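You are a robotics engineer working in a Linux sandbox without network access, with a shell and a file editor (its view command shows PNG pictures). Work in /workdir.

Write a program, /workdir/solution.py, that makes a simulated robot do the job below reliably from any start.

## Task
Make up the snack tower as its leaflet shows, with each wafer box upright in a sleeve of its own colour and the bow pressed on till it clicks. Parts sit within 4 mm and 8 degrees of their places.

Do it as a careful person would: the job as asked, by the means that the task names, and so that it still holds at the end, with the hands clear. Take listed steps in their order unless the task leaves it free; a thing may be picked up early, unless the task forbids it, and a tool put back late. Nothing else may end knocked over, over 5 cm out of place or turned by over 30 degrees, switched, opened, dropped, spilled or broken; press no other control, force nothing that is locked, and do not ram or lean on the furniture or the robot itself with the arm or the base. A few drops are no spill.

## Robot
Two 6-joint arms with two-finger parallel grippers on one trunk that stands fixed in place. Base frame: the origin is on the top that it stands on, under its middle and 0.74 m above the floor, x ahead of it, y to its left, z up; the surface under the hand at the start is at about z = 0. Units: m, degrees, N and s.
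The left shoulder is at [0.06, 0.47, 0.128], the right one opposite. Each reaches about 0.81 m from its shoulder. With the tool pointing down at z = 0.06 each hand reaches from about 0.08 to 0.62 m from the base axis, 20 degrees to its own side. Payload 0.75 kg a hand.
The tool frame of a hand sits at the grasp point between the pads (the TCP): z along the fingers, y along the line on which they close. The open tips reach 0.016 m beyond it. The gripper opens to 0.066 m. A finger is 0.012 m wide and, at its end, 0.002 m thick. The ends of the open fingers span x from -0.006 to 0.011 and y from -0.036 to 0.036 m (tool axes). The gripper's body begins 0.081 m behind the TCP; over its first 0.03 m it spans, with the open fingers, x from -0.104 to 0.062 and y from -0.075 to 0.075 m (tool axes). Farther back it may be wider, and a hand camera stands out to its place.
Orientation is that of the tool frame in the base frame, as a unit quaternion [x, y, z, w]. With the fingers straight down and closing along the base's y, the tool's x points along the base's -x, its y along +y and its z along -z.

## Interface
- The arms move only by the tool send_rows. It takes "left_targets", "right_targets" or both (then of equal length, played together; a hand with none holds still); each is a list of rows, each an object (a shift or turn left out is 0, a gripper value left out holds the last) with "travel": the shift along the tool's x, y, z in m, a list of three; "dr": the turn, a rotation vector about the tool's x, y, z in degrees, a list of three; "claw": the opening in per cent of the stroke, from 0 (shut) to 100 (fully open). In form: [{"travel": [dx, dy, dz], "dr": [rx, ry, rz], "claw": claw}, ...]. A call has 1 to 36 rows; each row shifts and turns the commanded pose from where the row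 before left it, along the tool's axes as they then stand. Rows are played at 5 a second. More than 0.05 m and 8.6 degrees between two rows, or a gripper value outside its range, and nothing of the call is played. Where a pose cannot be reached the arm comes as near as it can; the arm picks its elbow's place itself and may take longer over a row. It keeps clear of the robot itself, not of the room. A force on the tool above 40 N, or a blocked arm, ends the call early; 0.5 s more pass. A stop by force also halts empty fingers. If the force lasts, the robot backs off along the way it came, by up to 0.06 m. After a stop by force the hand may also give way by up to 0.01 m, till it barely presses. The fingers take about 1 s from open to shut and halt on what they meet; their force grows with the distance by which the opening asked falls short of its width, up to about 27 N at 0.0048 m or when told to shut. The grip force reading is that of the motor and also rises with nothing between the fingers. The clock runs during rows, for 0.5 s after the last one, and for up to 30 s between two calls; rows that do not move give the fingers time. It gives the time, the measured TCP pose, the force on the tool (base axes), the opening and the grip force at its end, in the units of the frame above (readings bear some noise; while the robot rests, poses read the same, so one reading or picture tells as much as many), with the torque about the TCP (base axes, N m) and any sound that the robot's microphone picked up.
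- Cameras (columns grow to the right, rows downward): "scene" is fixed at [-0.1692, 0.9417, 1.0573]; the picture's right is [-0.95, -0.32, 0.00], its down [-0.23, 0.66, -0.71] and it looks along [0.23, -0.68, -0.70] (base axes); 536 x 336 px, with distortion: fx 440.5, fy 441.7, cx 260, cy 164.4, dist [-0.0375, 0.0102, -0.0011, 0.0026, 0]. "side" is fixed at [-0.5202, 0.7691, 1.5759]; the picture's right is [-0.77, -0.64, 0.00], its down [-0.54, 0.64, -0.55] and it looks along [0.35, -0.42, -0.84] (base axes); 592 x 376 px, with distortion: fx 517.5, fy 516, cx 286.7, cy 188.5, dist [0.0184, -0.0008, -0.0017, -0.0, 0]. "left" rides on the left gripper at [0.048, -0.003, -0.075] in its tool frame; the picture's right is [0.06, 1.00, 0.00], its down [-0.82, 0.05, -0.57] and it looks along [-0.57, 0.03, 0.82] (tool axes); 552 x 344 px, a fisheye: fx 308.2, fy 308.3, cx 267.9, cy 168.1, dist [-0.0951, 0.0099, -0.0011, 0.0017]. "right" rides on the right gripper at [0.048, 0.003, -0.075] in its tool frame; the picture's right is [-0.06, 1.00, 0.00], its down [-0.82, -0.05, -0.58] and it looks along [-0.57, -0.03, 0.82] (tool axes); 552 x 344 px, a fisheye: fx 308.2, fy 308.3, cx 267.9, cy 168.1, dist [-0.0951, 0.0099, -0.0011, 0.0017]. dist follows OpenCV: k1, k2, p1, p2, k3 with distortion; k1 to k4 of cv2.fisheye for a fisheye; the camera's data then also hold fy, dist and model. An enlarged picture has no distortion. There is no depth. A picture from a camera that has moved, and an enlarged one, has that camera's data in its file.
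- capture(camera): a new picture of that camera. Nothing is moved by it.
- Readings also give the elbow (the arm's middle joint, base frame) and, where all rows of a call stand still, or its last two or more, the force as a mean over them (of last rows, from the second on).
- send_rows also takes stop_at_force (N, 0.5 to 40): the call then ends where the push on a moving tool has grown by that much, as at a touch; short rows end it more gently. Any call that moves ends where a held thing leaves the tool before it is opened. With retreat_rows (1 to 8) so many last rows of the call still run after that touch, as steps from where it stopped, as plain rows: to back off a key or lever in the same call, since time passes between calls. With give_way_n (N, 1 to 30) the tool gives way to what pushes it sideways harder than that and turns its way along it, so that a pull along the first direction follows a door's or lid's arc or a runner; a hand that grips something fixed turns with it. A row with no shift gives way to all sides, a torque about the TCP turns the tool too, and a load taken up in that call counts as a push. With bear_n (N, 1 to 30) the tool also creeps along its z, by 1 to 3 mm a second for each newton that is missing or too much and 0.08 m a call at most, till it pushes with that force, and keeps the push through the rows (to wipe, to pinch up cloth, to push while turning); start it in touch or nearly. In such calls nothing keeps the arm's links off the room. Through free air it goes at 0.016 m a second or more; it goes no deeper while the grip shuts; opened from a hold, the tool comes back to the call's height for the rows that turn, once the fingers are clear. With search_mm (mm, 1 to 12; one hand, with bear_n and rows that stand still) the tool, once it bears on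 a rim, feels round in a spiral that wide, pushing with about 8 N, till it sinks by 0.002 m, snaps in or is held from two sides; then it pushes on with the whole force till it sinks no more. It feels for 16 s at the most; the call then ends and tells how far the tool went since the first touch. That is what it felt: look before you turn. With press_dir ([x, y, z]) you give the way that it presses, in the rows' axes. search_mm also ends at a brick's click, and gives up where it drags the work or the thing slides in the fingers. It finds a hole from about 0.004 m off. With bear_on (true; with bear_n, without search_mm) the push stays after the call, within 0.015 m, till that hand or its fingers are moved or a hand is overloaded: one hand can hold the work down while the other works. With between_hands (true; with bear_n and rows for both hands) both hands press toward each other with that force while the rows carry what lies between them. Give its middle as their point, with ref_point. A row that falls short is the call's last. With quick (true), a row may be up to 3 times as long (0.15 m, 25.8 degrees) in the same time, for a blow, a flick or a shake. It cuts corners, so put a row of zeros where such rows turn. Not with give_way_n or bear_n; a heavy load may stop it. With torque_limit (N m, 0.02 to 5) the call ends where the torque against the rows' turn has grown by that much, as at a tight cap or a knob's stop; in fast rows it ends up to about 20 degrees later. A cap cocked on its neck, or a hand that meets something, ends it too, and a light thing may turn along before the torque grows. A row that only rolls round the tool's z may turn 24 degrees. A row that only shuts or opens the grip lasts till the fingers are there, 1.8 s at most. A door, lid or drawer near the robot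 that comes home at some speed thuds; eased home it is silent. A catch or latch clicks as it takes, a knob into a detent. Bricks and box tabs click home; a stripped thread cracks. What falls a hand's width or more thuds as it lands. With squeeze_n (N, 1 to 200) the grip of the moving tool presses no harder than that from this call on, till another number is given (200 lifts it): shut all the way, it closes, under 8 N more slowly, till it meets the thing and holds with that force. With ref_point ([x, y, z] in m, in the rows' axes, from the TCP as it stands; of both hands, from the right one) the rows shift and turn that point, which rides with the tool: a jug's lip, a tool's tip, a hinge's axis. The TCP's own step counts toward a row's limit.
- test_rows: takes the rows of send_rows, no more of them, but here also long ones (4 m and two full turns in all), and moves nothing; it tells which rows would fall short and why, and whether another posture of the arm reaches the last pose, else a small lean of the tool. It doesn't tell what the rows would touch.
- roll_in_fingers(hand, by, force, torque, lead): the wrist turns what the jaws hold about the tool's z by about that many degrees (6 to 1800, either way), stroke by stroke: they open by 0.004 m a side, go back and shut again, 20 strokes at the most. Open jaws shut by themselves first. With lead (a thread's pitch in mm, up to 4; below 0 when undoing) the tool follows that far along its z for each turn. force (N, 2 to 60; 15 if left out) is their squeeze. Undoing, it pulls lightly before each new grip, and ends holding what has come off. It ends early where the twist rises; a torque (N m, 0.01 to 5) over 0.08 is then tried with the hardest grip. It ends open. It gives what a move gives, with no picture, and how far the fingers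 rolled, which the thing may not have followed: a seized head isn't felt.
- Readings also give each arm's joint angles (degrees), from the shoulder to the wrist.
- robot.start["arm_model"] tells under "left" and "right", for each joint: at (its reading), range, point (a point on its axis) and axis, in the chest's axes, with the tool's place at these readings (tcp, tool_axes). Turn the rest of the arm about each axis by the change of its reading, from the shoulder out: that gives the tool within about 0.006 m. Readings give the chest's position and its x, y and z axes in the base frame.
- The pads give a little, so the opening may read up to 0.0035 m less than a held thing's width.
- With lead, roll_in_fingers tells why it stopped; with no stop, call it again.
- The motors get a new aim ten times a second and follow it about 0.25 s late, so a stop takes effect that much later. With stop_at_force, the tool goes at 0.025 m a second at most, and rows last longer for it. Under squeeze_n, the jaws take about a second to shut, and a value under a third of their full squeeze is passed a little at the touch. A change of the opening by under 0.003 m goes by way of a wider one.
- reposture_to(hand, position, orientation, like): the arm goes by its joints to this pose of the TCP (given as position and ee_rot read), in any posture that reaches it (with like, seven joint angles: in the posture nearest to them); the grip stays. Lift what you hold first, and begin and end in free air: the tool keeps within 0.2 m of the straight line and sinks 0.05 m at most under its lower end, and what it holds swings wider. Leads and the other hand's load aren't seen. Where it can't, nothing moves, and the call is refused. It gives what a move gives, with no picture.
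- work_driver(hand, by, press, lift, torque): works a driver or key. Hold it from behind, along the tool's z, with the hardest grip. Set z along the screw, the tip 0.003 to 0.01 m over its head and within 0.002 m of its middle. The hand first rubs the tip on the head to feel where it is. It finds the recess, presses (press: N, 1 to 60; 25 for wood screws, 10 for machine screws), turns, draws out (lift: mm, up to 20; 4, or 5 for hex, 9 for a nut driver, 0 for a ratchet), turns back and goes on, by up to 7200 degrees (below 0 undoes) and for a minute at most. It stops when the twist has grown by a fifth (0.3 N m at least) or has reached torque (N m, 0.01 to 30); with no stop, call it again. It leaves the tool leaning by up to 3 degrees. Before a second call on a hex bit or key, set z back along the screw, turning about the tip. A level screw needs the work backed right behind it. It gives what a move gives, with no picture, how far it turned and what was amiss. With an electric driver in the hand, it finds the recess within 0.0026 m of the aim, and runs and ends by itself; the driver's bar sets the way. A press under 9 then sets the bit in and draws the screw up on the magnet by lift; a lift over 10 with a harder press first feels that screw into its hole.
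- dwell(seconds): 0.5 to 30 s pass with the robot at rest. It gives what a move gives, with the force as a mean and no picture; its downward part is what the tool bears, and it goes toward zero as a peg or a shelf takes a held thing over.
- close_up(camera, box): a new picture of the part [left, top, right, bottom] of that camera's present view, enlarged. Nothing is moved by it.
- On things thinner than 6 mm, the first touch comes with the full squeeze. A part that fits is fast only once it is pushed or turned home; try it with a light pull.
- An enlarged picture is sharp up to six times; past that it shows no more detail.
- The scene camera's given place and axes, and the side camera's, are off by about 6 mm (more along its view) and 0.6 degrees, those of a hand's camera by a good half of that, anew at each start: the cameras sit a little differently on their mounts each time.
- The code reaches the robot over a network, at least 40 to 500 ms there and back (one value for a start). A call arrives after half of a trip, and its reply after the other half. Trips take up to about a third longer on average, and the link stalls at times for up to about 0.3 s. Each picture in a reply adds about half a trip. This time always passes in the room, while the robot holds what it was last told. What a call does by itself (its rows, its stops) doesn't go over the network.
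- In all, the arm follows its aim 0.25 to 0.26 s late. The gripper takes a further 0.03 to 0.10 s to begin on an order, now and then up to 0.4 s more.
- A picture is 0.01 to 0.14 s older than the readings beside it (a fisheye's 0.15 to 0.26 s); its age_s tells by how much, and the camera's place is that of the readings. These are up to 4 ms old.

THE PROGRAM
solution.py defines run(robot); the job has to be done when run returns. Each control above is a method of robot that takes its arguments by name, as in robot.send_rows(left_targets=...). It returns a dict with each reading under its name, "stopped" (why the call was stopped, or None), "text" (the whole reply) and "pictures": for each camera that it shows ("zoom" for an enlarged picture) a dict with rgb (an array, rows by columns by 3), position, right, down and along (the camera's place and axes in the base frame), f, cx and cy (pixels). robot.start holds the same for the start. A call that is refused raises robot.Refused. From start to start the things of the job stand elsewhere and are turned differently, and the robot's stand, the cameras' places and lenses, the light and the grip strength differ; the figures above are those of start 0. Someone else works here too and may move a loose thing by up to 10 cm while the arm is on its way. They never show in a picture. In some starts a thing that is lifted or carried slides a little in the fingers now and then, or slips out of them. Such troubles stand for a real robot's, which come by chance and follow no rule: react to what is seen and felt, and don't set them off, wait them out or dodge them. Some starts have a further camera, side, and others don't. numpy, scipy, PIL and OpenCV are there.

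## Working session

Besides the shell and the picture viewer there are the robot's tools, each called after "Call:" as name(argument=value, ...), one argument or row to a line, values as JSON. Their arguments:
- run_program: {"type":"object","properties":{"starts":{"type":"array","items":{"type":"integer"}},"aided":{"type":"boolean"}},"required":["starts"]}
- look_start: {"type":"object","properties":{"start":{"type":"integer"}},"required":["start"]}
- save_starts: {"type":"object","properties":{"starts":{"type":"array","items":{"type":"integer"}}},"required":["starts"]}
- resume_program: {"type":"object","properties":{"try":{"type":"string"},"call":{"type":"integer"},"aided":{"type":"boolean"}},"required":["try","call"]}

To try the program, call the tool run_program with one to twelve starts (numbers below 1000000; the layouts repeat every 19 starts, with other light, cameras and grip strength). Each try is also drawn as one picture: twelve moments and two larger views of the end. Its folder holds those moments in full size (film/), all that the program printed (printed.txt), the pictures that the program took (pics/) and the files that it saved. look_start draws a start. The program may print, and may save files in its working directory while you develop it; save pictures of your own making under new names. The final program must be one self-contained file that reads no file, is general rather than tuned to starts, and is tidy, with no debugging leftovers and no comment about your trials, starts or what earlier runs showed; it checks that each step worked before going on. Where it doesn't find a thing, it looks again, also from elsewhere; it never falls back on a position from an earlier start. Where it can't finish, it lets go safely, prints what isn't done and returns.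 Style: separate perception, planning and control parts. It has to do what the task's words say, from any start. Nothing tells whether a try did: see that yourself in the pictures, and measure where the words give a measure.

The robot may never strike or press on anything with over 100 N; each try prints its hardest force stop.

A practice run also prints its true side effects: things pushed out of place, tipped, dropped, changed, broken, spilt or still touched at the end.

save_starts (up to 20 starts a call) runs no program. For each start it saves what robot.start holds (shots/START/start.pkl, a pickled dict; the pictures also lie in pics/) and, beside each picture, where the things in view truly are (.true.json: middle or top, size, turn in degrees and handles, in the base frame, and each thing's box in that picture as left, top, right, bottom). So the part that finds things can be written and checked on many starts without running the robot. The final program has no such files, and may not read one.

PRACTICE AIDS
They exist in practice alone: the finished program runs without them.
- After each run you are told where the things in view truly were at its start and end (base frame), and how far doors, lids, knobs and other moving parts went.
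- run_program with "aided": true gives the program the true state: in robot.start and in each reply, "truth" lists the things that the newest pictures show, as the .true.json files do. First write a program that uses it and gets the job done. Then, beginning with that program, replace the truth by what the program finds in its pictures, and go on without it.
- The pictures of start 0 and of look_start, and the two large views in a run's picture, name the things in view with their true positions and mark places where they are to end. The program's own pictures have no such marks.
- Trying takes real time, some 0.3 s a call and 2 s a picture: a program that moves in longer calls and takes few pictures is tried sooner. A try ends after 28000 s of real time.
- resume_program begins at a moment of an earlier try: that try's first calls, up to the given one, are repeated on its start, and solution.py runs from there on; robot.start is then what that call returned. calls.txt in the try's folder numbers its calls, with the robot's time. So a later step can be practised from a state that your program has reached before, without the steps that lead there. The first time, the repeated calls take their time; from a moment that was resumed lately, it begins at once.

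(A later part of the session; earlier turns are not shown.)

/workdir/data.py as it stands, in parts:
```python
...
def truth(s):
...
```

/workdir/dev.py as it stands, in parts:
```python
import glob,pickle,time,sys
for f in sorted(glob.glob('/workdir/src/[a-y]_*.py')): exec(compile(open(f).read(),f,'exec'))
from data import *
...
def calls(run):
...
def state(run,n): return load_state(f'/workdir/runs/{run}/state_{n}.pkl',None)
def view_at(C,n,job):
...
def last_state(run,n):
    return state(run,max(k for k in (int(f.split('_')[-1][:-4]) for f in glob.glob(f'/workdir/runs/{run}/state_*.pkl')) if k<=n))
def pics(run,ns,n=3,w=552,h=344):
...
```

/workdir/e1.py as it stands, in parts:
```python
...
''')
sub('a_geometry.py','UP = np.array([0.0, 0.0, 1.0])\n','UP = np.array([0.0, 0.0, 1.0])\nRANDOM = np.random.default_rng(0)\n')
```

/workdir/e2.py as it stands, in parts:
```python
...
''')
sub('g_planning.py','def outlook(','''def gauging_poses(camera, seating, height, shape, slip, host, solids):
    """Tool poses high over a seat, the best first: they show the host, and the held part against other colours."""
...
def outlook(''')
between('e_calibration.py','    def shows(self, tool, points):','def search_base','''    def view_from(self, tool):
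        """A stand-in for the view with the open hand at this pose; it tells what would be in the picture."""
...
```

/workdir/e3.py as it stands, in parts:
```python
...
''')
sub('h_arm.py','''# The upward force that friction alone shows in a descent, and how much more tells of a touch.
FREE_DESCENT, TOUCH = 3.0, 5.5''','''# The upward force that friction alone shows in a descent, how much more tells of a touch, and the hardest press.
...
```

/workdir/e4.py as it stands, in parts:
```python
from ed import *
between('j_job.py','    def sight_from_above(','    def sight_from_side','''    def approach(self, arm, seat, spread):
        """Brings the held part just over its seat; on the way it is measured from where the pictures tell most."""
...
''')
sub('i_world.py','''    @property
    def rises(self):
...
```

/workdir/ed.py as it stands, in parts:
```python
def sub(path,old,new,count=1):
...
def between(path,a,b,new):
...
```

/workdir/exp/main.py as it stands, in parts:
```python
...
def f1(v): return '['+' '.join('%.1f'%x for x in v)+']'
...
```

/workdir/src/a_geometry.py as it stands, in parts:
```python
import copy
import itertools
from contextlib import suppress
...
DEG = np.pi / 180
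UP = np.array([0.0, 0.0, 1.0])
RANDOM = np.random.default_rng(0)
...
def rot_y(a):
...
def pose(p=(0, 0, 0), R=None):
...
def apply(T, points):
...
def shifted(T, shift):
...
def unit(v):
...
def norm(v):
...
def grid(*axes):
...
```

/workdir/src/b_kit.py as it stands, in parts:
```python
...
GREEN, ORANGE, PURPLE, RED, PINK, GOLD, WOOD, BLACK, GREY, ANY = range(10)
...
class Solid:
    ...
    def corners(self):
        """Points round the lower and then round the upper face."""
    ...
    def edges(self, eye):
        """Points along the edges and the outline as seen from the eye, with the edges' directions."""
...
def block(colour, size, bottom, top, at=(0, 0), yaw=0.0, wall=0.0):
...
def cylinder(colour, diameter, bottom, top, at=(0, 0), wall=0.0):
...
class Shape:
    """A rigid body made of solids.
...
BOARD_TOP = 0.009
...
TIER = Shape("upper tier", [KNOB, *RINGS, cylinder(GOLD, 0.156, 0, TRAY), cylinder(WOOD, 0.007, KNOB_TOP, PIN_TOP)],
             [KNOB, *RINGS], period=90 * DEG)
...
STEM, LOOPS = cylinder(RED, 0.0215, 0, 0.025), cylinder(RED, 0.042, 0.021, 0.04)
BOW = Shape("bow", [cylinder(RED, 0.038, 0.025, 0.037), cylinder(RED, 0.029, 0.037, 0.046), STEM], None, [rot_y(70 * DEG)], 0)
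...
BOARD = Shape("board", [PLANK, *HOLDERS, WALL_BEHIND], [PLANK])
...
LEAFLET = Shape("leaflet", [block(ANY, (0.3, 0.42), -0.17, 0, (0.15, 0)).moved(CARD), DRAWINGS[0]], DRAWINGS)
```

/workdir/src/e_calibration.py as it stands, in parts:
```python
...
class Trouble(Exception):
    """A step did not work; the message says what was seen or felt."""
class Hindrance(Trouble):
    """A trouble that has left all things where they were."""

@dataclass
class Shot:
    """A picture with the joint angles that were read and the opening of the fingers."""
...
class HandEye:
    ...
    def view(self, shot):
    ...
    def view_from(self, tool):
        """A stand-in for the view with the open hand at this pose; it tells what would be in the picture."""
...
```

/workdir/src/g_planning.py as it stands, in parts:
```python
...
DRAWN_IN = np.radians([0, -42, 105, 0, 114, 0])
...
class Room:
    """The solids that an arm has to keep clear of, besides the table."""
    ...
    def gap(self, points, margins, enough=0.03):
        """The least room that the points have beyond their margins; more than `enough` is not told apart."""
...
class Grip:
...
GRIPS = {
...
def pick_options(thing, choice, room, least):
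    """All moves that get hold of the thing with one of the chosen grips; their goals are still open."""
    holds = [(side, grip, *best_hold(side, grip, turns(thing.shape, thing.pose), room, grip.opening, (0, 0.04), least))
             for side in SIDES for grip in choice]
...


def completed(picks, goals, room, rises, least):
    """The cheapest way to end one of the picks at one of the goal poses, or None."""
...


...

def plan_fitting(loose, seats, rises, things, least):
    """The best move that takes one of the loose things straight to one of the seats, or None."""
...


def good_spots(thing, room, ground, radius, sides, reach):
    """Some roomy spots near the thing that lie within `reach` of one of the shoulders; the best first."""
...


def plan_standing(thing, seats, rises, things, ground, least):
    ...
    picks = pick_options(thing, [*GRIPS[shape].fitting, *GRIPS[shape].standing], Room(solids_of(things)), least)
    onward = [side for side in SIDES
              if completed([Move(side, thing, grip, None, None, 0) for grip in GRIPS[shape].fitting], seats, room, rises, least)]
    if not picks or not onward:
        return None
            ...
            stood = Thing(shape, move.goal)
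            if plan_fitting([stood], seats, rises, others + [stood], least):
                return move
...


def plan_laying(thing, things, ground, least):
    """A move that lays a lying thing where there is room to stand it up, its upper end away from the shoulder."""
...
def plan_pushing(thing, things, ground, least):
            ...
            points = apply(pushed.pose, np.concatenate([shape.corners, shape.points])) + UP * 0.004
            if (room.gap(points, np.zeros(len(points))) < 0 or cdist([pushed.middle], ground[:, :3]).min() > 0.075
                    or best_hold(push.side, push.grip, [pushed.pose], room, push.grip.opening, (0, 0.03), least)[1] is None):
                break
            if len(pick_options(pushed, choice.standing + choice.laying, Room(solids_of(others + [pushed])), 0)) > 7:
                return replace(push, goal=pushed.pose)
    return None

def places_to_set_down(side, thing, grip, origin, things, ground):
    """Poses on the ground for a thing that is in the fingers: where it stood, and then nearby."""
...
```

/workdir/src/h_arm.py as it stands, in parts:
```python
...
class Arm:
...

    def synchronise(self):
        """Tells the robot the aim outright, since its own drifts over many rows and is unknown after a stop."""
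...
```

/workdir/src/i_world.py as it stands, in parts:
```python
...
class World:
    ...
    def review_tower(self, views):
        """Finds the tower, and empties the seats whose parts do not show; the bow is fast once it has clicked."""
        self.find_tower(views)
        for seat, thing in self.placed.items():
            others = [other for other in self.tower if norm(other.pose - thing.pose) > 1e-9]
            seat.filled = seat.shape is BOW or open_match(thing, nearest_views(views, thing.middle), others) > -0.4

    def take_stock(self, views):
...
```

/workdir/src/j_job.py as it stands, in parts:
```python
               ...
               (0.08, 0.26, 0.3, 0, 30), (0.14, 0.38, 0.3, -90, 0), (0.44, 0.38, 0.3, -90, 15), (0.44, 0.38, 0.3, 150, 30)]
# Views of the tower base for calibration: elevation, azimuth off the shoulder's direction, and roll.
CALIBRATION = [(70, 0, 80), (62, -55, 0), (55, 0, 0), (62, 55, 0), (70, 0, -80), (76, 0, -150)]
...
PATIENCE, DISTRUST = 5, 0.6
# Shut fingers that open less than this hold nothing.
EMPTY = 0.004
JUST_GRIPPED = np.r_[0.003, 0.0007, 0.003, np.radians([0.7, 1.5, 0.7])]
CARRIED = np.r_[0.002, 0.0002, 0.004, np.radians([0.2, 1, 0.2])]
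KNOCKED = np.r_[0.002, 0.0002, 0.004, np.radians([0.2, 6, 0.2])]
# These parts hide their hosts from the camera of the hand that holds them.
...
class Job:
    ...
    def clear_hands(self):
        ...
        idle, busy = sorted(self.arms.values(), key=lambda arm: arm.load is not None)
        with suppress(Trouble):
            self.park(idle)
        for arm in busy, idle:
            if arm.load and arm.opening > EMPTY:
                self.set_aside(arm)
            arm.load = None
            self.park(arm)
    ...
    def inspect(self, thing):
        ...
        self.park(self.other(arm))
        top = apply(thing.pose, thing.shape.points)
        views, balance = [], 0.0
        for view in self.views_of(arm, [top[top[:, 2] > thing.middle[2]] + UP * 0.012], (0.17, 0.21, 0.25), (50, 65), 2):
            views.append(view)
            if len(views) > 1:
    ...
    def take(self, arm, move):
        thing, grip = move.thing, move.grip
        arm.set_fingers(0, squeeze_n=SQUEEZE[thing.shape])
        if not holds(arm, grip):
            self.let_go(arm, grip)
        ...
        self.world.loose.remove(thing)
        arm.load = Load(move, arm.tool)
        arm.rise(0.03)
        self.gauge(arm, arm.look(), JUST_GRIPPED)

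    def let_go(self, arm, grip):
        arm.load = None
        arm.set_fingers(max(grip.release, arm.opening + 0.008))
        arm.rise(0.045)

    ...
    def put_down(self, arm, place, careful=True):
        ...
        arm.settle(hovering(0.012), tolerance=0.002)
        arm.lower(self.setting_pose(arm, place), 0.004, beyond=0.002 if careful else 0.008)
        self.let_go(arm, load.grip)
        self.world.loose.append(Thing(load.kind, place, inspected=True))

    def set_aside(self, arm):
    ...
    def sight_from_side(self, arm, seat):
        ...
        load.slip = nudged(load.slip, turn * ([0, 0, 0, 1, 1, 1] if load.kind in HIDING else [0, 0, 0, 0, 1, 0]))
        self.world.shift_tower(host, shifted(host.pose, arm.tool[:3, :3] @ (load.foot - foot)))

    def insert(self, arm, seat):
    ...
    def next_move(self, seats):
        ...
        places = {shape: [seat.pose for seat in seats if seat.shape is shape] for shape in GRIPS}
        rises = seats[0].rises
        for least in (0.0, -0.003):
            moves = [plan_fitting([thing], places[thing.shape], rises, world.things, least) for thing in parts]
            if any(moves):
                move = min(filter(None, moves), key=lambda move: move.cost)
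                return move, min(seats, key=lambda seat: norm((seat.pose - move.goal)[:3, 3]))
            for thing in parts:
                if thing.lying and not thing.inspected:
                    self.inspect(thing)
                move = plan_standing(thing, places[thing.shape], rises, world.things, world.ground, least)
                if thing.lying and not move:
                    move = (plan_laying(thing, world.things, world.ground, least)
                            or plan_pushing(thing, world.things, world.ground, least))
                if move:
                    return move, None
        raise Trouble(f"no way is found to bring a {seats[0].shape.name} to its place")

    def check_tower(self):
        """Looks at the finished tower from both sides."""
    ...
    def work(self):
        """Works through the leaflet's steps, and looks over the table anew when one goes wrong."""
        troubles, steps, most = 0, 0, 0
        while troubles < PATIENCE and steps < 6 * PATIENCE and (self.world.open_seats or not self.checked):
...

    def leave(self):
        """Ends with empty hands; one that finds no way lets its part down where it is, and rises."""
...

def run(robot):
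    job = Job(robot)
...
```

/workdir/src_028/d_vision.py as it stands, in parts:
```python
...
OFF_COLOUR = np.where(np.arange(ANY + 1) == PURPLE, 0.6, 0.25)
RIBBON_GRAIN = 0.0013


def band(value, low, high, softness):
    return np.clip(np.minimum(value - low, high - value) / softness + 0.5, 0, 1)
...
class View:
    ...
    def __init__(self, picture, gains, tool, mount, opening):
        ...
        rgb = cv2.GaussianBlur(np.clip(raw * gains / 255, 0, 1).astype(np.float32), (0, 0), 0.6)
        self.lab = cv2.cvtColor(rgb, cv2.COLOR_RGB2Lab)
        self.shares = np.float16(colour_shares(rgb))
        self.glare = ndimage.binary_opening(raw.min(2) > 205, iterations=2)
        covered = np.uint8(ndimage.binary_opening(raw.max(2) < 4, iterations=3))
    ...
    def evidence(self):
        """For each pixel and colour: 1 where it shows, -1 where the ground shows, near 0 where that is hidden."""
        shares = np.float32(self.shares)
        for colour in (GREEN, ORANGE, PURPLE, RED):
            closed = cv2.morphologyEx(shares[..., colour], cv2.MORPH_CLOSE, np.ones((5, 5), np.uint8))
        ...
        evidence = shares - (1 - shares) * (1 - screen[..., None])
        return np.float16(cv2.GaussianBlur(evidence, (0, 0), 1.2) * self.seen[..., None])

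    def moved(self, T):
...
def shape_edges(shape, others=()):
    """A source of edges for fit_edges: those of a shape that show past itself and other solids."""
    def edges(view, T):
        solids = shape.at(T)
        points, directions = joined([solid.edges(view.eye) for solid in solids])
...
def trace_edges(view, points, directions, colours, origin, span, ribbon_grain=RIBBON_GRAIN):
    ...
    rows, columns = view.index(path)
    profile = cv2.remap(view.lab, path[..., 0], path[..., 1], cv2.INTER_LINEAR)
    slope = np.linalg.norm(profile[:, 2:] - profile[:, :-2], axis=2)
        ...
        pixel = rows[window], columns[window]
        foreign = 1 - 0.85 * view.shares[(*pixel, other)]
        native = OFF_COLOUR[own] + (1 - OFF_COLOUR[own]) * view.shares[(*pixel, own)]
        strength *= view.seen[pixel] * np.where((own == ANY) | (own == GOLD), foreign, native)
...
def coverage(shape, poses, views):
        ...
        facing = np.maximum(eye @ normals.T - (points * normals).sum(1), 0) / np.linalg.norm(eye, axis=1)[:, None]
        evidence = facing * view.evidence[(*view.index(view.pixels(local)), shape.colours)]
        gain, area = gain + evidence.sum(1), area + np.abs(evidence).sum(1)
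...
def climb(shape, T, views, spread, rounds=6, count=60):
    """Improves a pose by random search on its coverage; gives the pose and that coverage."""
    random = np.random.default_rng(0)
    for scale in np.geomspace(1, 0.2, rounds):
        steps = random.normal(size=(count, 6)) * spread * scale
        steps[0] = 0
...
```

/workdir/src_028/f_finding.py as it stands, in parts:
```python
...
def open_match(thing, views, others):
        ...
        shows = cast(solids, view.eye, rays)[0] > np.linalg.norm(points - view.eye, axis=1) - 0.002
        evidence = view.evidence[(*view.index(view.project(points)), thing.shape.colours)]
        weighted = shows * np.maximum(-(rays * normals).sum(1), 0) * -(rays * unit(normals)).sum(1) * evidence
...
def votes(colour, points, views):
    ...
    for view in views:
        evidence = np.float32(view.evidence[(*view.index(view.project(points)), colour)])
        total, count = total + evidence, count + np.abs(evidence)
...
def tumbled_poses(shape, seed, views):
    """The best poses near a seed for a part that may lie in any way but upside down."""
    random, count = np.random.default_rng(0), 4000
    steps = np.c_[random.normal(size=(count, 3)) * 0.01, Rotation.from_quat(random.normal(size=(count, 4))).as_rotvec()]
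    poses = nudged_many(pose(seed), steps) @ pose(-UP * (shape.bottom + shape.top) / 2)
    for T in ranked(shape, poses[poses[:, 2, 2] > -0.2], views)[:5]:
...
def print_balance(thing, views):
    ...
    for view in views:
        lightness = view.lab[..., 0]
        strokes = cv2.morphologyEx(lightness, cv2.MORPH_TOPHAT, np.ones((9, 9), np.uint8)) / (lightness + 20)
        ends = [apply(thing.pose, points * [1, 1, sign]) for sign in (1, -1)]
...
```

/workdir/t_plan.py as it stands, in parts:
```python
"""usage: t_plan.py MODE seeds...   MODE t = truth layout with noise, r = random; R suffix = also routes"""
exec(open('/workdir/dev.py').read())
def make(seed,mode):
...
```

```bash
cd /workdir; cp -r src src_030; cat > e5.py <<'EOF'
from ed import *
# memory
sub('d_vision.py','''        self.lab = cv2.cvtColor(rgb, cv2.COLOR_RGB2Lab)
        self.shares = np.float16(colour_shares(rgb))
''','''        self.lab = np.int16(cv2.cvtColor(rgb, cv2.COLOR_RGB2Lab) * LEVELS)
        self.shares = np.int8(colour_shares(rgb) * LEVELS + 0.5)
''')
sub('d_vision.py','shares = np.float32(self.shares)\n','shares = np.float32(self.shares) / LEVELS\n')
sub('d_vision.py','''        return np.float16(cv2.GaussianBlur(evidence, (0, 0), 1.2) * self.seen[..., None])
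''','''        return np.int8(np.round(cv2.GaussianBlur(evidence, (0, 0), 1.2) * LEVELS) * self.seen[..., None])

    def evidence_for(self, colours, pixels):
        return self.evidence[(*self.index(pixels), colours)] / np.float32(LEVELS)
''')
sub('d_vision.py','''RIBBON_GRAIN = 0.0013
''','''RIBBON_GRAIN = 0.0013
# Views keep their maps as whole numbers, with so many levels to the unit.
LEVELS = 127
''')
sub('d_vision.py','profile = cv2.remap(view.lab, path[..., 0], path[..., 1], cv2.INTER_LINEAR)','profile = cv2.remap(view.lab, path[..., 0], path[..., 1], cv2.INTER_LINEAR) / np.float32(LEVELS)')
sub('d_vision.py','1 - 0.85 * view.shares[(*pixel, other)]','1 - 0.85 / LEVELS * view.shares[(*pixel, other)]')
sub('d_vision.py','(1 - OFF_COLOUR[own]) * view.shares[(*pixel, own)]','(1 - OFF_COLOUR[own]) / LEVELS * view.shares[(*pixel, own)]')
sub('d_vision.py','facing * view.evidence[(*view.index(view.pixels(local)), shape.colours)]','facing * view.evidence_for(shape.colours, view.pixels(local))')
sub('f_finding.py','view.evidence[(*view.index(view.project(points)), thing.shape.colours)]','view.evidence_for(thing.shape.colours, view.project(points))')
sub('f_finding.py','np.float32(view.evidence[(*view.index(view.project(points)), colour)])','view.evidence_for(colour, view.project(points))')
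sub('f_finding.py','lightness = view.lab[..., 0]\n','lightness = np.float32(view.lab[..., 0]) / LEVELS\n')
# review
sub('i_world.py','''        self.find_tower(views)
        for seat, thing in self.placed.items():
            others = [other for other in self.tower if norm(other.pose - thing.pose) > 1e-9]
''','''        self.find_tower(views)
        unaccounted = [Thing(TIER, self.tier_seat.pose)] * self.missing(TIER)
        for seat, thing in self.placed.items():
            others = [other for other in self.tower + unaccounted if norm(other.pose - thing.pose) > 1e-9]
''')
# planning
sub('g_planning.py','''def places_to_set_down(''','''def plan_readying(thing, seats, rises, things, ground, least):
    """A move after which a thing that cannot be fitted as it is will be nearer to that, or None."""
    move = plan_standing(thing, seats, rises, things, ground, least)
    if move or not thing.lying:
        return move
    return plan_laying(thing, things, ground, least) or plan_pushing(thing, things, ground, least)


def cheapest(moves):
    return min(filter(None, moves), key=lambda move: move.cost, default=None)


def places_to_set_down(''')
between('g_planning.py','def plan_fitting(','def good_spots','''def plan_fitting(thing, seats, rises, things, least):
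    """The best move that takes a thing straight to one of the seats, or None."""
    room = Room(solids_of(things))
    return completed(pick_options(thing, GRIPS[thing.shape].fitting, room, least), seats, room, rises, least)


''')
sub('g_planning.py','plan_fitting([stood],','plan_fitting(stood,')
between('j_job.py','        rises = seats[0].rises','    def check_tower','''        rises = seats[0].rises
        for least in (0.0, -0.003):
            move = cheapest(plan_fitting(part, places[part.shape], rises, world.things, least) for part in parts)
            if move:
                return move, min(seats, key=lambda seat: norm((seat.pose - move.goal)[:3, 3]))
            for part in parts:
                if part.lying and not part.inspected:
                    self.inspect(part)
            move = cheapest(plan_readying(part, places[part.shape], rises, world.things, world.ground, least)
                            for part in parts)
            if move:
                return move, None
        raise Trouble(f"no way is found to bring a {seats[0].shape.name} to its place")

''')
between('j_job.py','        troubles, steps, most = 0, 0, 0','    def leave(','''        troubles, hindrances, steps, most = 0, 0, 0, 0
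        while troubles < PATIENCE and steps < 6 * PATIENCE and (self.world.open_seats or not self.checked):
            try:
                self.step()
            except (Trouble, ValueError) as trouble:
                print(f"Trying again: {trouble}.")
                hindrances = hindrances + 1 if isinstance(trouble, Hindrance) else 0
                self.look_due = hindrances % 3 == 0
                troubles += self.look_due
            steps += 1
            if len(self.world.placed) > most:
                troubles, hindrances, steps, most = 0, 0, 0, len(self.world.placed)

''')
# regrip, put down
sub('j_job.py','''        arm.load = Load(move, arm.tool)
        arm.rise(0.03)
        self.gauge(arm, arm.look(), JUST_GRIPPED)
''','''        arm.load = Load(move, arm.tool)
        gripped = arm.load.slip
        arm.rise(0.03)
        self.gauge(arm, arm.look(), JUST_GRIPPED)
        if norm((arm.load.slip - gripped)[:3, 3]) > LOOSE:
            self.let_down(arm, thing.pose)
            raise Hindrance(f"the {thing.shape.name} slid in the fingers")
''')
sub('j_job.py','''        arm.lower(self.setting_pose(arm, place), 0.004, beyond=0.002 if careful else 0.008)
        self.let_go(arm, load.grip)
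        self.world.loose.append(Thing(load.kind, place, inspected=True))
''','''        self.let_down(arm, place)

    def let_down(self, arm, place):
        """Lowers the held part till it stands on the ground, and lets go."""
        load = arm.load
        arm.lower(self.setting_pose(arm, place), 0.004, beyond=0.007)
        self.let_go(arm, load.grip)
        self.world.loose.append(Thing(load.kind, place, inspected=True))
''')
sub('j_job.py','''# Shut fingers that open less than this hold nothing.
EMPTY = 0.004
''','''# Shut fingers that open less than this hold nothing.
EMPTY = 0.004
# A part that slides this far in the fingers as it is lifted is gripped anew.
LOOSE = 0.009
''')
sub('j_job.py','''            if arm.load and arm.opening > EMPTY:
                self.set_aside(arm)
''','''            if arm.load and arm.shut() > EMPTY:
                self.set_aside(arm)
''')
sub('j_job.py','''        arm.set_fingers(0, squeeze_n=SQUEEZE[thing.shape])
''','''        arm.shut(squeeze_n=SQUEEZE[thing.shape])
''')
sub('h_arm.py','''    def synchronise(self):''','''    def shut(self, **options):
        """Closes the fingers, and gives the width of what they hold."""
        self.set_fingers(0, **options)
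        return self.opening

    def synchronise(self):''')
sub('j_job.py','''        self.world.shift_tower(host, shifted(host.pose, arm.tool[:3, :3] @ (load.foot - foot)))
''','''        miss = arm.tool[:3, :3] @ (foot - load.foot)
        slid = UP * (miss[2] - np.clip(miss[2], -0.003, 0.003))
        load.slip = shifted(load.slip, slid @ arm.tool[:3, :3])
        self.world.shift_tower(host, shifted(host.pose, slid - miss))
''')
EOF
python3 e5.py; grep -n "lab\b\|\.shares\|\.evidence" src/*.py exp/main.py | cut -c1-170
export OMP_NUM_THREADS=1 OPENBLAS_NUM_THREADS=1
cat > t_mem.py <<'EOF'
"""t_mem.py SRC RUN: first take_stock again on the recorded views"""
import sys,resource
s=open('/workdir/dev.py').read().replace('/workdir/src/','/workdir/%s/'%sys.argv[1]); exec(s)
print('base',resource.getrusage(0).ru_maxrss//1024)
for run in sys.argv[2:]:
    C=calls(run); n=min(int(f.split('_')[-1][:-4]) for f in glob.glob(f'runs/{run}/state_*.pkl')); job=state(run,n); w=job.world; old=w.loose; w.loose=[]
    caps=[k for k in range(1,n) if C[k][0]=='capture']; V=[]
    for side in SIDES:
        ks=[k for k in caps if C[k][1]['camera']==side]; V+=[view_at(C,k,job) for k in ks[:7:2]+ks[7:]]
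    del C; t=time.time(); w.take_stock(V)
    print(run,len(V),'%.0fs'%(time.time()-t),'rss',resource.getrusage(0).ru_maxrss//1024,[w.missing(s) for s in GRIPS],f1([min(norm(t.middle-o.middle) for o in old)*1e3 for t in w.loose])); del V
EOF
(python3 t_mem.py src_030 030_start115 030_start131 > a.txt 2>&1 & python3 t_mem.py src 030_start115 030_start131 > b.txt 2>&1; wait); cat a.txt b.txt
```

```text
src/d_vision.py:79:        self.lab = np.int16(cv2.cvtColor(rgb, cv2.COLOR_RGB2Lab) * LEVELS)
src/d_vision.py:80:        self.shares = np.int8(colour_shares(rgb) * LEVELS + 0.5)
src/d_vision.py:91:        shares = np.float32(self.shares) / LEVELS
src/d_vision.py:100:        return self.evidence[(*self.index(pixels), colours)] / np.float32(LEVELS)
src/d_vision.py:112:            self.evidence[cv2.dilate(mask, np.ones((5, 5), np.uint8)) > 0, solid.colour] = 0
src/d_vision.py:190:    profile = cv2.remap(view.lab, path[..., 0], path[..., 1], cv2.INTER_LINEAR) / np.float32(LEVELS)
src/d_vision.py:198:        foreign = 1 - 0.85 / LEVELS * view.shares[(*pixel, other)]
src/d_vision.py:199:        native = OFF_COLOUR[own] + (1 - OFF_COLOUR[own]) / LEVELS * view.shares[(*pixel, own)]
src/d_vision.py:246:        evidence = facing * view.evidence_for(shape.colours, view.pixels(local))
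src/f_finding.py:50:        evidence = view.evidence_for(thing.shape.colours, view.project(points))
src/f_finding.py:60:        evidence = view.evidence_for(colour, view.project(points))
src/f_finding.py:150:        lightness = np.float32(view.lab[..., 0]) / LEVELS
exp/main.py:25:            if isinstance(o,View): return ('view',{k:(v if k not in('lab','shares','evidence','glare') else None) for k,v in vars(o).items() if k!='picture
base 97
030_start115 22 24s rss 401 [0, 0, 0, 0, 0] [0.0 0.0 0.0 0.0 0.0 0.0 0.0 0.0 0.0 0.0 0.0 0.0]
030_start131 22 28s rss 406 [0, 0, 0, 0, 0] [0.0 0.0 0.0 0.0 0.0 0.0 0.0 0.0 0.0 0.0 0.0 0.0]
base 97
030_start115 22 23s rss 319 [0, 0, 0, 0, 0] [0.0 0.0 0.1 0.0 0.0 0.0 0.1 0.0 0.0 0.0 0.0 0.1]
030_start131 22 25s rss 325 [0, 0, 0, 0, 0] [0.0 0.0 0.0 0.0 0.1 0.0 0.1 0.1 0.0 0.1 0.0 0.1]
```

```bash
cd /workdir; cat > lint.py <<'EOF'
import ast,glob,re,collections
src=''.join(open(f).read() for f in sorted(glob.glob('/workdir/src/[a-y]_*.py'))); T=ast.parse(src)
loads=collections.Counter()
for n in ast.walk(T):
    if isinstance(n,ast.Name) and isinstance(n.ctx,ast.Load): loads[n.id]+=1
    if isinstance(n,ast.Attribute) and isinstance(n.ctx,ast.Load): loads[n.attr]+=1
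for n in ast.walk(T):
    if isinstance(n,(ast.FunctionDef,ast.ClassDef)) and not loads[n.name] and not n.name.startswith('__'): print('unused def',n.name)
    if isinstance(n,(ast.Import,ast.ImportFrom)):
        for a in n.names:
            if not loads[a.asname or a.name]: print('unused import',a.name)
    if isinstance(n,ast.Attribute) and isinstance(n.ctx,ast.Store) and not loads[n.attr]: print('unused attr',n.attr)
for n in T.body:
    if isinstance(n,ast.Assign):
        for m in ast.walk(n):
            if isinstance(m,ast.Name) and isinstance(m.ctx,ast.Store) and not loads[m.id]: print('unused global',m.id)
import builtins
G={n.name for n in T.body if isinstance(n,(ast.FunctionDef,ast.ClassDef))}|{m.id for n in T.body if isinstance(n,ast.Assign) for m in ast.walk(n) if isinstance(m,ast.Name) and isinstance(m.ctx,ast.Store)}|{a.asname or a.name for n in T.body if isinstance(n,(ast.Import,ast.ImportFrom)) for a in n.names}|set(dir(builtins))
tops=[n for n in T.body if isinstance(n,ast.FunctionDef)]+[m for n in T.body if isinstance(n,ast.ClassDef) for m in n.body if isinstance(m,ast.FunctionDef)]
for f in tops:
    L={m.id for m in ast.walk(f) if isinstance(m,ast.Name) and isinstance(m.ctx,ast.Load)}
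    S={m.id for m in ast.walk(f) if isinstance(m,ast.Name) and isinstance(m.ctx,ast.Store)}|{m.arg for m in ast.walk(f) if isinstance(m,ast.arg)}|{m.name for m in ast.walk(f) if isinstance(m,(ast.FunctionDef,ast.ExceptHandler)) and m is not f}
    for s in S-L-{'_','self',None}: print('unused local',f.name,s)
    for s in L-S-G: print('UNDEFINED',f.name,s)
for f in sorted(glob.glob('/workdir/src/[a-y]_*.py')):
    for i,l in enumerate(open(f),1):
        if len(l.rstrip())>120: print(f[13:],i,len(l.rstrip()),l.rstrip())
EOF
python3 lint.py
```

```text
unused def run
unused local arm_solids wrist
unused local finger_edges view
b_kit.py 167 126 BOW = Shape("bow", [cylinder(RED, 0.038, 0.025, 0.037), cylinder(RED, 0.029, 0.037, 0.046), STEM], None, [rot_y(70 * DEG)], 0)
b_kit.py 170 124 HOLDERS = ([block(WOOD, (0.029, 0.057), BOARD_TOP, 0.021, at, wall=0.005) for at in grid([-0.089, 0, 0.089], [0.19, 0.275])]
c_robot.py 107 127     fingers = [spanning((-12, 16), sorted([sign * 500 * opening, sign * (500 * opening + 16)]), (-64, 16)) for sign in (1, -1)]
f_finding.py 44 121     """Like match, but only for those faces that no other thing hides; one seen at a slant may mirror and counts less."""
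f_finding.py 96 121     near = [other for other in others if norm(other.middle - thing.middle) < 0.2 and other.shape not in (BOARD, LEAFLET)]
g_planning.py 94 122         stops += [end + (DRAWN_IN - end) * share * [0, 1, 1, wrist, 1, 0] for share, wrist in grid([0.4, 0.7, 1], [0, 1])]
g_planning.py 152 125         poses = [sighting_pose(camera.mount, target, distance, elevation, azimuth, roll * DEG) for roll in range(0, 360, 45)]
g_planning.py 157 122             shown = np.prod([part.mean() + 0.01 for part in np.split(in_sight & camera.view_from(T).shows(points), cuts)])
g_planning.py 223 126     return [Grip(grip.tool @ pose([offset, 0, 0]), grip.width, grip.cost + 2, 0.009) for grip in choice for offset in offsets]
g_planning.py 255 123                 grips(0.022, 0, [0.022, 0.01], STEEP, 0, SHY) + cramped(grips(0.022, 0, [0.031], [-30, -15, 15, 30]), [0]),
g_planning.py 308 121     return sorted((Move(side, thing, grip, T, None, cost + grip.cost) for side, grip, cost, T in holds if T is not None),
g_planning.py 363 129               if completed([Move(side, thing, grip, None, None, 0) for grip in GRIPS[shape].fitting], seats, room, rises, least)]
g_planning.py 406 125                     or best_hold(push.side, push.grip, [pushed.pose], room, push.grip.opening, (0, 0.03), least)[1] is None):
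h_arm.py 93 121             self.trim = np.clip(self.trim + error * (0.1 * np.abs(way) + 0.35 * np.array([way < 0, way > 0])), -DEG, DEG)
j_job.py 7 121 # Poses from which the left camera first looks over its half of the table: x, y, z, yaw and tilt. The right mirrors them.
j_job.py 8 123 FIRST_LOOKS = [(0.22, 0.17, 0.28, -75, 5), (0.14, 0.14, 0.3, 150, 15), (0.38, 0.14, 0.3, 60, 15), (0.08, 0.2, 0.3, 30, 15),
j_job.py 9 123                (0.08, 0.26, 0.3, 0, 30), (0.14, 0.38, 0.3, -90, 0), (0.44, 0.38, 0.3, -90, 15), (0.44, 0.38, 0.3, 150, 30)]
j_job.py 200 121         for view in self.views_of(arm, [top[top[:, 2] > thing.middle[2]] + UP * 0.012], (0.17, 0.21, 0.25), (50, 65), 2):
j_job.py 215 122         """Checks from above that the thing is still there, and brings the fingers to it. False if it needs a new plan."""
j_job.py 441 121         groups, views = [np.concatenate([apply(thing.pose, thing.shape.corners[::4]) for thing in self.world.tower])], []
```

```bash
cd /workdir; cat > e6.py <<'EOF'
from ed import *
sub('a_geometry.py','import copy\n','''"""Makes up the snack tower: the wafer boxes, the upper tier, the bow and the sweet tubes, in the leaflet's order.

Models describe the kit and the robot. Perception calibrates the arms on the tower base, and finds the parts by
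fitting the models to pictures from the hand cameras. Planning chooses grips, routes and viewpoints. Control carries
out the moves, checks each one, and looks over the table anew when one goes wrong.

Units are metres, radians and newtons; poses are 4 x 4 matrices in the base frame unless stated otherwise.
"""

import copy
''')
sub('b_kit.py','''BOW = Shape("bow", [cylinder(RED, 0.038, 0.025, 0.037), cylinder(RED, 0.029, 0.037, 0.046), STEM], None, [rot_y(70 * DEG)], 0)''',
'''BOW = Shape("bow", [cylinder(RED, 0.038, 0.025, 0.037), cylinder(RED, 0.029, 0.037, 0.046), STEM], None,
            [rot_y(70 * DEG)], 0)''')
sub('b_kit.py','''HOLDERS = ([block(WOOD, (0.029, 0.057), BOARD_TOP, 0.021, at, wall=0.005) for at in grid([-0.089, 0, 0.089], [0.19, 0.275])]
''','''HOLDERS = ([block(WOOD, (0.029, 0.057), BOARD_TOP, 0.021, at, wall=0.005)
            for at in grid([-0.089, 0, 0.089], [0.19, 0.275])]
''')
sub('c_robot.py','''    fingers = [spanning((-12, 16), sorted([sign * 500 * opening, sign * (500 * opening + 16)]), (-64, 16)) for sign in (1, -1)]
    elbow, wrist, _ = arm_points(side, q)
''','''    pad, elbow = 1000 * opening / 2, arm_points(side, q)[0]
    fingers = [spanning((-12, 16), across, (-64, 16)) for across in ((pad, pad + 16), (-pad - 16, -pad))]
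''')
sub('d_vision.py','''    def edges(view, T):
        pieces = []''','''    def edges(_, T):
        pieces = []''')
sub('d_vision.py','''    random = np.random.default_rng(0)
    for scale''','''    for scale''')
sub('d_vision.py','steps = random.normal','steps = RANDOM.normal')
sub('f_finding.py','''    random, count = np.random.default_rng(0), 4000
    steps = np.c_[random.normal(size=(count, 3)) * 0.01, Rotation.from_quat(random.normal(size=(count, 4))).as_rotvec()]
''','''    steps = np.c_[RANDOM.normal(size=(4000, 3)) * 0.01, Rotation.from_quat(RANDOM.normal(size=(4000, 4))).as_rotvec()]
''')
sub('f_finding.py','"""Like match, but only for those faces that no other thing hides; one seen at a slant may mirror and counts less."""','"""Like match, but only for faces that no other thing hides; one seen at a slant may mirror and counts less."""')
sub('f_finding.py','''    near = [other for other in others if norm(other.middle - thing.middle) < 0.2 and other.shape not in (BOARD, LEAFLET)]
''','''    near = [other for other in others
            if norm(other.middle - thing.middle) < 0.2 and other.shape not in (BOARD, LEAFLET)]
''')
sub('g_planning.py','''        stops += [end + (DRAWN_IN - end) * share * [0, 1, 1, wrist, 1, 0] for share, wrist in grid([0.4, 0.7, 1], [0, 1])]
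''','''        stops += [end + (DRAWN_IN - end) * share * [0, 1, 1, roll, 1, 0] for share in (0.4, 0.7, 1) for roll in (0, 1)]
''')
sub('g_planning.py','''        poses = [sighting_pose(camera.mount, target, distance, elevation, azimuth, roll * DEG) for roll in range(0, 360, 45)]
''','''        poses = [sighting_pose(camera.mount, target, distance, elevation, azimuth, roll)
                 for roll in np.arange(0, 360, 45) * DEG]
''')
sub('g_planning.py','''            shown = np.prod([part.mean() + 0.01 for part in np.split(in_sight & camera.view_from(T).shows(points), cuts)])
''','''            showing = np.split(in_sight & camera.view_from(T).shows(points), cuts)
            shown = np.prod([group.mean() + 0.01 for group in showing])
''')
sub('g_planning.py','''    return [Grip(grip.tool @ pose([offset, 0, 0]), grip.width, grip.cost + 2, 0.009) for grip in choice for offset in offsets]
''','''    return [Grip(grip.tool @ pose([offset, 0, 0]), grip.width, grip.cost + 2, 0.009)
            for grip in choice for offset in offsets]
''')
sub('g_planning.py','''                grips(0.022, 0, [0.022, 0.01], STEEP, 0, SHY) + cramped(grips(0.022, 0, [0.031], [-30, -15, 15, 30]), [0]),
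''','''                grips(0.022, 0, [0.022, 0.01], STEEP, 0, SHY)
                + cramped(grips(0.022, 0, [0.031], [-30, -15, 15, 30]), [0]),
''')
between('g_planning.py','    holds = [(side, grip, *best_hold','def completed','''    poses, moves = turns(thing.shape, thing.pose), []
    for side, grip in itertools.product(SIDES, choice):
        cost, start = best_hold(side, grip, poses, room, grip.opening, (0, 0.04), least)
        if start is not None:
            moves.append(Move(side, thing, grip, start, None, cost + grip.cost))
    return sorted(moves, key=lambda move: move.cost)


''')
sub('g_planning.py','''    onward = [side for side in SIDES
              if completed([Move(side, thing, grip, None, None, 0) for grip in GRIPS[shape].fitting], seats, room, rises, least)]
''','''    fittings = {side: [Move(side, thing, grip, None, None, 0) for grip in GRIPS[shape].fitting] for side in SIDES}
    onward = [side for side in SIDES if completed(fittings[side], seats, room, rises, least)]
''')
sub('g_planning.py','''            if (room.gap(points, np.zeros(len(points))) < 0 or cdist([pushed.middle], ground[:, :3]).min() > 0.075
                    or best_hold(push.side, push.grip, [pushed.pose], room, push.grip.opening, (0, 0.03), least)[1] is None):
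                break
            if len(pick_options(pushed, choice.standing + choice.laying, Room(solids_of(others + [pushed])), 0)) > 7:
''','''            blocked = room.gap(points, np.zeros(len(points))) < 0 or cdist([pushed.middle], ground[:, :3]).min() > 0.075
            _, reached = best_hold(push.side, push.grip, [pushed.pose], room, push.grip.opening, (0, 0.03), least)
            if blocked or reached is None:
                break
            if len(pick_options(pushed, choice.standing + choice.laying, Room(solids_of(others + [pushed])), 0)) > 7:
''')
sub('h_arm.py','''            self.trim = np.clip(self.trim + error * (0.1 * np.abs(way) + 0.35 * np.array([way < 0, way > 0])), -DEG, DEG)
''','''            rate = 0.1 * np.abs(way) + 0.35 * np.array([way < 0, way > 0])
            self.trim = np.clip(self.trim + rate * error, -DEG, DEG)
''')
between('j_job.py','# Poses from which the left','# Views of the tower base','''# Poses from which the left camera first looks over its half of the table: x, y, z, yaw and tilt.
# The right camera mirrors them.
FIRST_LOOKS = [(0.22, 0.17, 0.28, -75, 5), (0.14, 0.14, 0.3, 150, 15), (0.38, 0.14, 0.3, 60, 15),
               (0.08, 0.2, 0.3, 30, 15), (0.08, 0.26, 0.3, 0, 30), (0.14, 0.38, 0.3, -90, 0),
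               (0.44, 0.38, 0.3, -90, 15), (0.44, 0.38, 0.3, 150, 30)]
''')
sub('j_job.py','''        top = apply(thing.pose, thing.shape.points)
        views, balance = [], 0.0
        for view in self.views_of(arm, [top[top[:, 2] > thing.middle[2]] + UP * 0.012], (0.17, 0.21, 0.25), (50, 65), 2):
''','''        points = apply(thing.pose, thing.shape.points)
        top, views, balance = points[points[:, 2] > thing.middle[2]] + UP * 0.012, [], 0.0
        for view in self.views_of(arm, [top], (0.17, 0.21, 0.25), (50, 65), least=2):
''')
sub('j_job.py','"""Checks from above that the thing is still there, and brings the fingers to it. False if it needs a new plan."""','"""Checks from above that the thing is still there and brings the fingers to it; False asks for a new plan."""')
sub('j_job.py','''        groups, views = [np.concatenate([apply(thing.pose, thing.shape.corners[::4]) for thing in self.world.tower])], []
        for arm in self.arms.values():
            views += itertools.islice(self.views_of(arm, groups, (0.3, 0.35), (35, 50)), 2)
''','''        points, views = np.concatenate([apply(thing.pose, thing.shape.corners[::4]) for thing in self.world.tower]), []
        for arm in self.arms.values():
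            views += itertools.islice(self.views_of(arm, [points], (0.3, 0.35), (35, 50)), 2)
''')
EOF
python3 e6.py; python3 lint.py; grep -h print_balance runs/02[789]_*/log.txt runs/030_*/log.txt | awk '{print ($5<0?-$5:$5)}' | sort -n | tr '\n' ' '
export OMP_NUM_THREADS=1; python3 - <<'EOF'
exec(open('/workdir/dev.py').read())
print()
print(sorted({round(t['tilt']/5)*5 for s in range(19) for t in truth(s) if any(k in t['name'] for k in('wafer','tube','bow','tier'))}))
ims=[]
for path in sorted(glob.glob('runs/029_*')+glob.glob('runs/030_*')):
    run=path[5:]
    if '111111111111' not in open(path+'/log.txt').read(): continue
    C=calls(run); job=last_state(run,10000); w=job.world; ks=[k for k in C if C[k][0]=='capture'][-4:]
    for s in w.seats: s.filled=True
    V=[view_at(C,k,job) for k in ks]; w.find_tower(V); out=[]
    for seat,t in w.placed.items():
        if seat.shape in(TIER,BOW): continue
        outw=unit((t.middle-w.base.middle)*[1,1,0]); vs=[v for v in V if unit(v.eye-t.middle)@outw>.35]
        out.append('%.2f'%print_balance(t,vs) if vs else '-')
    print(run,' '.join(out))
EOF
```

```text
unused def run
0.00 0.00 0.00 0.00 0.08 0.15 0.17 0.21 0.21 0.22 0.22 0.23 0.24 0.25 0.25 0.26 0.27 0.28 0.29 0.35 0.36 0.40 0.52 0.53 0.54 0.57 0.58 0.59 0.63 0.63 0.65 0.66 0.68 0.70 0.73 0.73 0.73 0.74 0.75 0.76 0.79 0.80 0.80 0.80 0.81 0.82 0.82 0.84 0.84 0.85 0.85 0.87 0.89 0.91 0.94 0.96 0.97 0.98 
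[0, 75, 80, 85, 90, 95]
029_start114 -0.06 0.03 - 0.53 - 0.44 0.26 0.39 0.33 0.40
029_start119 - 0.37 0.21 0.17 0.33 0.74 0.38 0.28 0.16 0.41
029_start121 - 0.44 0.15 0.60 0.01 - 0.33 0.41 0.33 0.23
029_start122 0.40 0.34 - 0.69 -0.14 0.49 0.08 0.41 0.39 -
029_start123 0.71 0.37 0.12 0.37 -0.05 - 0.28 0.25 0.58 -
029_start129 0.40 0.51 0.32 0.27 - 0.73 0.43 0.41 0.26 0.36
030_start115 0.24 - 0.53 0.58 - 0.00 0.41 0.37 0.35 0.27
030_start116 - 0.00 0.31 0.47 0.17 0.38 - 0.35 0.31 0.30
030_start118 0.05 - 0.59 0.47 - 0.55 0.59 0.31 0.42 0.23
030_start120 0.53 0.20 -0.10 0.43 0.25 0.51 0.31 - 0.42 0.22
030_start125 0.48 - 0.00 0.27 - 0.79 0.50 0.43 0.47 0.18
030_start127 0.28 0.44 - 0.27 0.17 0.51 0.31 0.53 0.58 -
030_start128 0.16 0.14 -0.01 0.55 - 0.32 0.36 0.34 0.34 0.38
030_start130 0.48 0.48 - - 0.39 0.36 0.31 - 0.36 0.39
030_start131 0.49 0.19 0.54 0.63 - 0.21 0.16 0.50 0.48 0.27
030_start132 0.20 - 0.42 0.76 0.33 0.65 0.38 0.41 0.28 0.34
```

```bash
cd /workdir; for d in runs/02[789]_* runs/030_*; do grep -B1 print_balance $d/log.txt | awk -v d=${d:5} '/confirm/{c=$5" "$6" "$7} /print_balance/{printf "%s %s %s %s | ", d,$1,c,$5} END{print ""}'; done | grep -E " -?0\.[012][0-9] " | sed 's/0[23][0789]_start//g'
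```

```text
82 #225 gr[542.2 244.7 8.6]L -0.87 | 82 #250 or[80.4 143.9 23.1]L 0.00 | 82 #252 or[81.2 141.8 12.8]L -0.57 | 
83 #532 gr[309.5 361.5 15.5]L 0.59 | 83 #884 tu[113.3 -320.1 12.3]L -0.17 | 83 #886 tu[114.7 -322.7 11.1]L -0.23 | 83 #888 tu[114.6 -322.7 11.3]L -0.25 | 
86 #219 gr[308.9 412.9 13.8]L 0.80 | 86 #280 gr[196.2 395.5 8.2]L 0.75 | 86 #552 tu[188.5 -363.5 11.8]L -0.27 | 86 #683 tu[75.7 -278.3 11.4]L -0.25 | 86 #685 tu[76.1 -279.3 11.3]L -0.29 | 
114 #217 gr[481.6 323.5 8.4]L 0.85 | 114 #245 or[21.2 206.3 22.6]L 0.00 | 114 #247 or[22.4 205.1 22.0]L -0.89 | 
123 #259 gr[83.5 314.5 8.9]L 0.76 | 123 #542 tu[107.2 -188.5 13.0]L -0.22 | 123 #544 tu[108.6 -190.5 11.1]L -0.24 | 123 #546 tu[108.6 -190.3 11.2]L -0.22 | 
115 #113 gr[74.8 107.2 8.3]L -0.26 | 115 #140 gr[81.2 257.2 14.2]L -0.81 | 115 #210 or[545.4 290.2 8.2]L 0.91 | 115 #241 or[428.7 355.1 10.2]L 0.80 | 115 #306 or[91.7 206.9 22.2]L 0.00 | 115 #308 or[92.5 204.9 22.1]L -0.82 | 115 #604 gr[276.0 424.9 9.3]L 0.80 | 
130 #264 gr[91.2 203.1 11.9]L -0.21 | 130 #266 gr[92.3 203.1 8.6]L -0.66 | 130 #518 tu[116.8 -237.9 11.5]L -0.28 | 
131 #196 gr[81.5 116.3 22.2]L 0.00 | 131 #198 gr[83.1 115.6 22.1]L -0.74 | 131 #284 or[93.2 310.1 8.8]L 0.96 | 131 #692 tu[102.2 -170.8 12.0]L -0.08 | 131 #694 tu[103.0 -169.5 11.1]L -0.15 | 131 #696 tu[102.8 -169.5 11.1]L -0.21 | 
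```

```bash
cd /workdir; cat > e7.py <<'EOF'
from ed import *
sub('j_job.py','''        arm.lower(self.setting_pose(arm, place), 0.004, beyond=0.007)
''','''        arm.lower(self.setting_pose(arm, place), 0.004, beyond=0.007)
        arm.relax()
''')
sub('e_calibration.py','''@dataclass
class Shot:''','''# A fit or a plan with nothing to go by ends in a ValueError.
SETBACKS = Trouble, ValueError


@dataclass
class Shot:''')
sub('j_job.py','except (Trouble, ValueError) as trouble','except SETBACKS as trouble')
between('j_job.py','        with suppress(Trouble):\n            return self.clear_hands()','def run(','''        with suppress(*SETBACKS):
            self.clear_hands()
            return
        for arm in self.arms.values():
            with suppress(*SETBACKS):
                if arm.load:
                    arm.lower(shifted(arm.tool, -UP * apply(arm.tool, arm.load.points)[:, 2].min()), 0.004)
                    self.let_go(arm, arm.load.grip)
                arm.rise(max(0.0, 0.3 - arm.tool[2, 3]))


''')
EOF
python3 e7.py; python3 lint.py
export OMP_NUM_THREADS=1 OPENBLAS_NUM_THREADS=1
(timeout 570 python3 t_plan.py tR 0 1 2 3 4 5 6 7 8 9 > a.txt 2>&1 & timeout 570 python3 t_plan.py tR 10 11 12 13 14 15 16 17 18 > b.txt 2>&1; wait); cat a.txt b.txt
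```

```text
unused def run
0 49s orL_1.5 orL^2.6 orL_3.3 orL^4.2
1 57s orL^2.6 orL_3.5 grL^4.3 grL^4.3 orL^4.3 orL^4.3
2 54s orL>0.9 grL^4.5 tuR>0.8
3 52s orL_3.3 orL^4.4 grL^4.6 grL=3.3 tuR^4.9
4 37s 
5 30s grL^4.3 tuR=3.6
6 34s orL^2.6 grL^4.3
7 36s grL^4.3 tuR^3.7
8 40s grL^4.8 tuR>1.0
9 32s orL_3.7 orL^4.3 tuR^3.5
10 58s grL_3.7 grL^4.3 grL^4.5 tuR>1.2 tuR^5.6
11 49s grL_3.7 grLP1.2 grL_3.6 grL^4.4 grL^4.5
12 32s 
13 47s grL>3.6 orL^4.3
14 48s tuR_3.0 tuR^3.8
15 39s orL_2.4 orL^2.3 tuR>1.3
16 32s grL^4.3 tuR=3.4 tuR^3.8
17 38s grL=4.0 grL_1.4 grL^2.5 grL=3.8 orL^4.4 tuR^3.5
18 50s tuR>0.8 tuR>0.8
```

```bash
cd /workdir; cat > e8.py <<'EOF'
from ed import *
between('g_planning.py','def plan_readying(','def cheapest','''def plan_readying(thing, seats, rises, things, ground, least):
    """A move after which a thing that cannot be fitted as it is will be nearer to that, or None."""
    standing = plan_standing(thing, seats, rises, things, ground, least)
    if not thing.lying or (standing and easy_to_stand(thing, things, least)):
        return standing
    return plan_laying(thing, things, ground, least) or standing or plan_pushing(thing, things, ground, least)


''')
sub('g_planning.py','''        if move:
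            laid = Thing(shape, move.goal)
            onward = pick_options(laid, GRIPS[shape].standing, Room(solids_of(others + [laid])), least)
            if onward and onward[0].cost < 3.5 and passable(move, others):
                return move
''','''        laid = move and Thing(shape, move.goal)
        if laid and easy_to_stand(laid, others + [laid], least) and passable(move, others):
            return move
''')
sub('g_planning.py','''def plan_laying(''','''def easy_to_stand(thing, things, least):
    """Whether an arm has room and ease to grip a lying thing for standing it up."""
    picks = pick_options(thing, GRIPS[thing.shape].standing, Room(solids_of(things)), least)
    return bool(picks) and picks[0].cost < 3.5


def plan_laying(''')
EOF
python3 e8.py; python3 lint.py
export OMP_NUM_THREADS=1 OPENBLAS_NUM_THREADS=1
(timeout 570 python3 t_plan.py t 0 1 2 3 5 6 7 8 9 > a.txt 2>&1 & timeout 570 python3 t_plan.py t 10 11 13 14 15 16 17 > b.txt 2>&1; wait); cat a.txt b.txt
```

```text
unused def run
0 16s orL_1.5 orL^2.6 orL_3.3 orL^4.2
1 39s orL^2.6 orL_3.5 grL^4.3 grL^4.3 orL^4.3 orL^4.3
2 21s orL>0.9 grL^4.5 tuR>0.8
3 18s orL_3.3 orL^4.4 grL^4.6 grL=3.3 tuR^4.9
5 12s grL^4.3 tuR=3.6
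6 12s orL^2.6 grL^4.3
7 9s grL^4.3 tuR^3.7
8 11s grL^4.8 tuR>1.0
9 8s orL_3.7 orL^4.3 tuR^3.5
10 25s grL_3.7 grL^4.3 grL^4.5 tuR>1.2 tuR^5.6
11 26s grL_3.7 grLP1.2 grL_3.6 grL^4.4 grL^4.5
13 14s grL>3.6 orL^4.3
14 14s tuR_3.0 tuR^3.8
15 18s orL_2.4 orL^2.3 tuR>1.3
16 12s grL^4.3 tuR=3.4 tuR^3.8
17 13s grL=4.0 grL_1.4 grL^2.5 grL=3.8 orL^4.4 tuR^3.5
```

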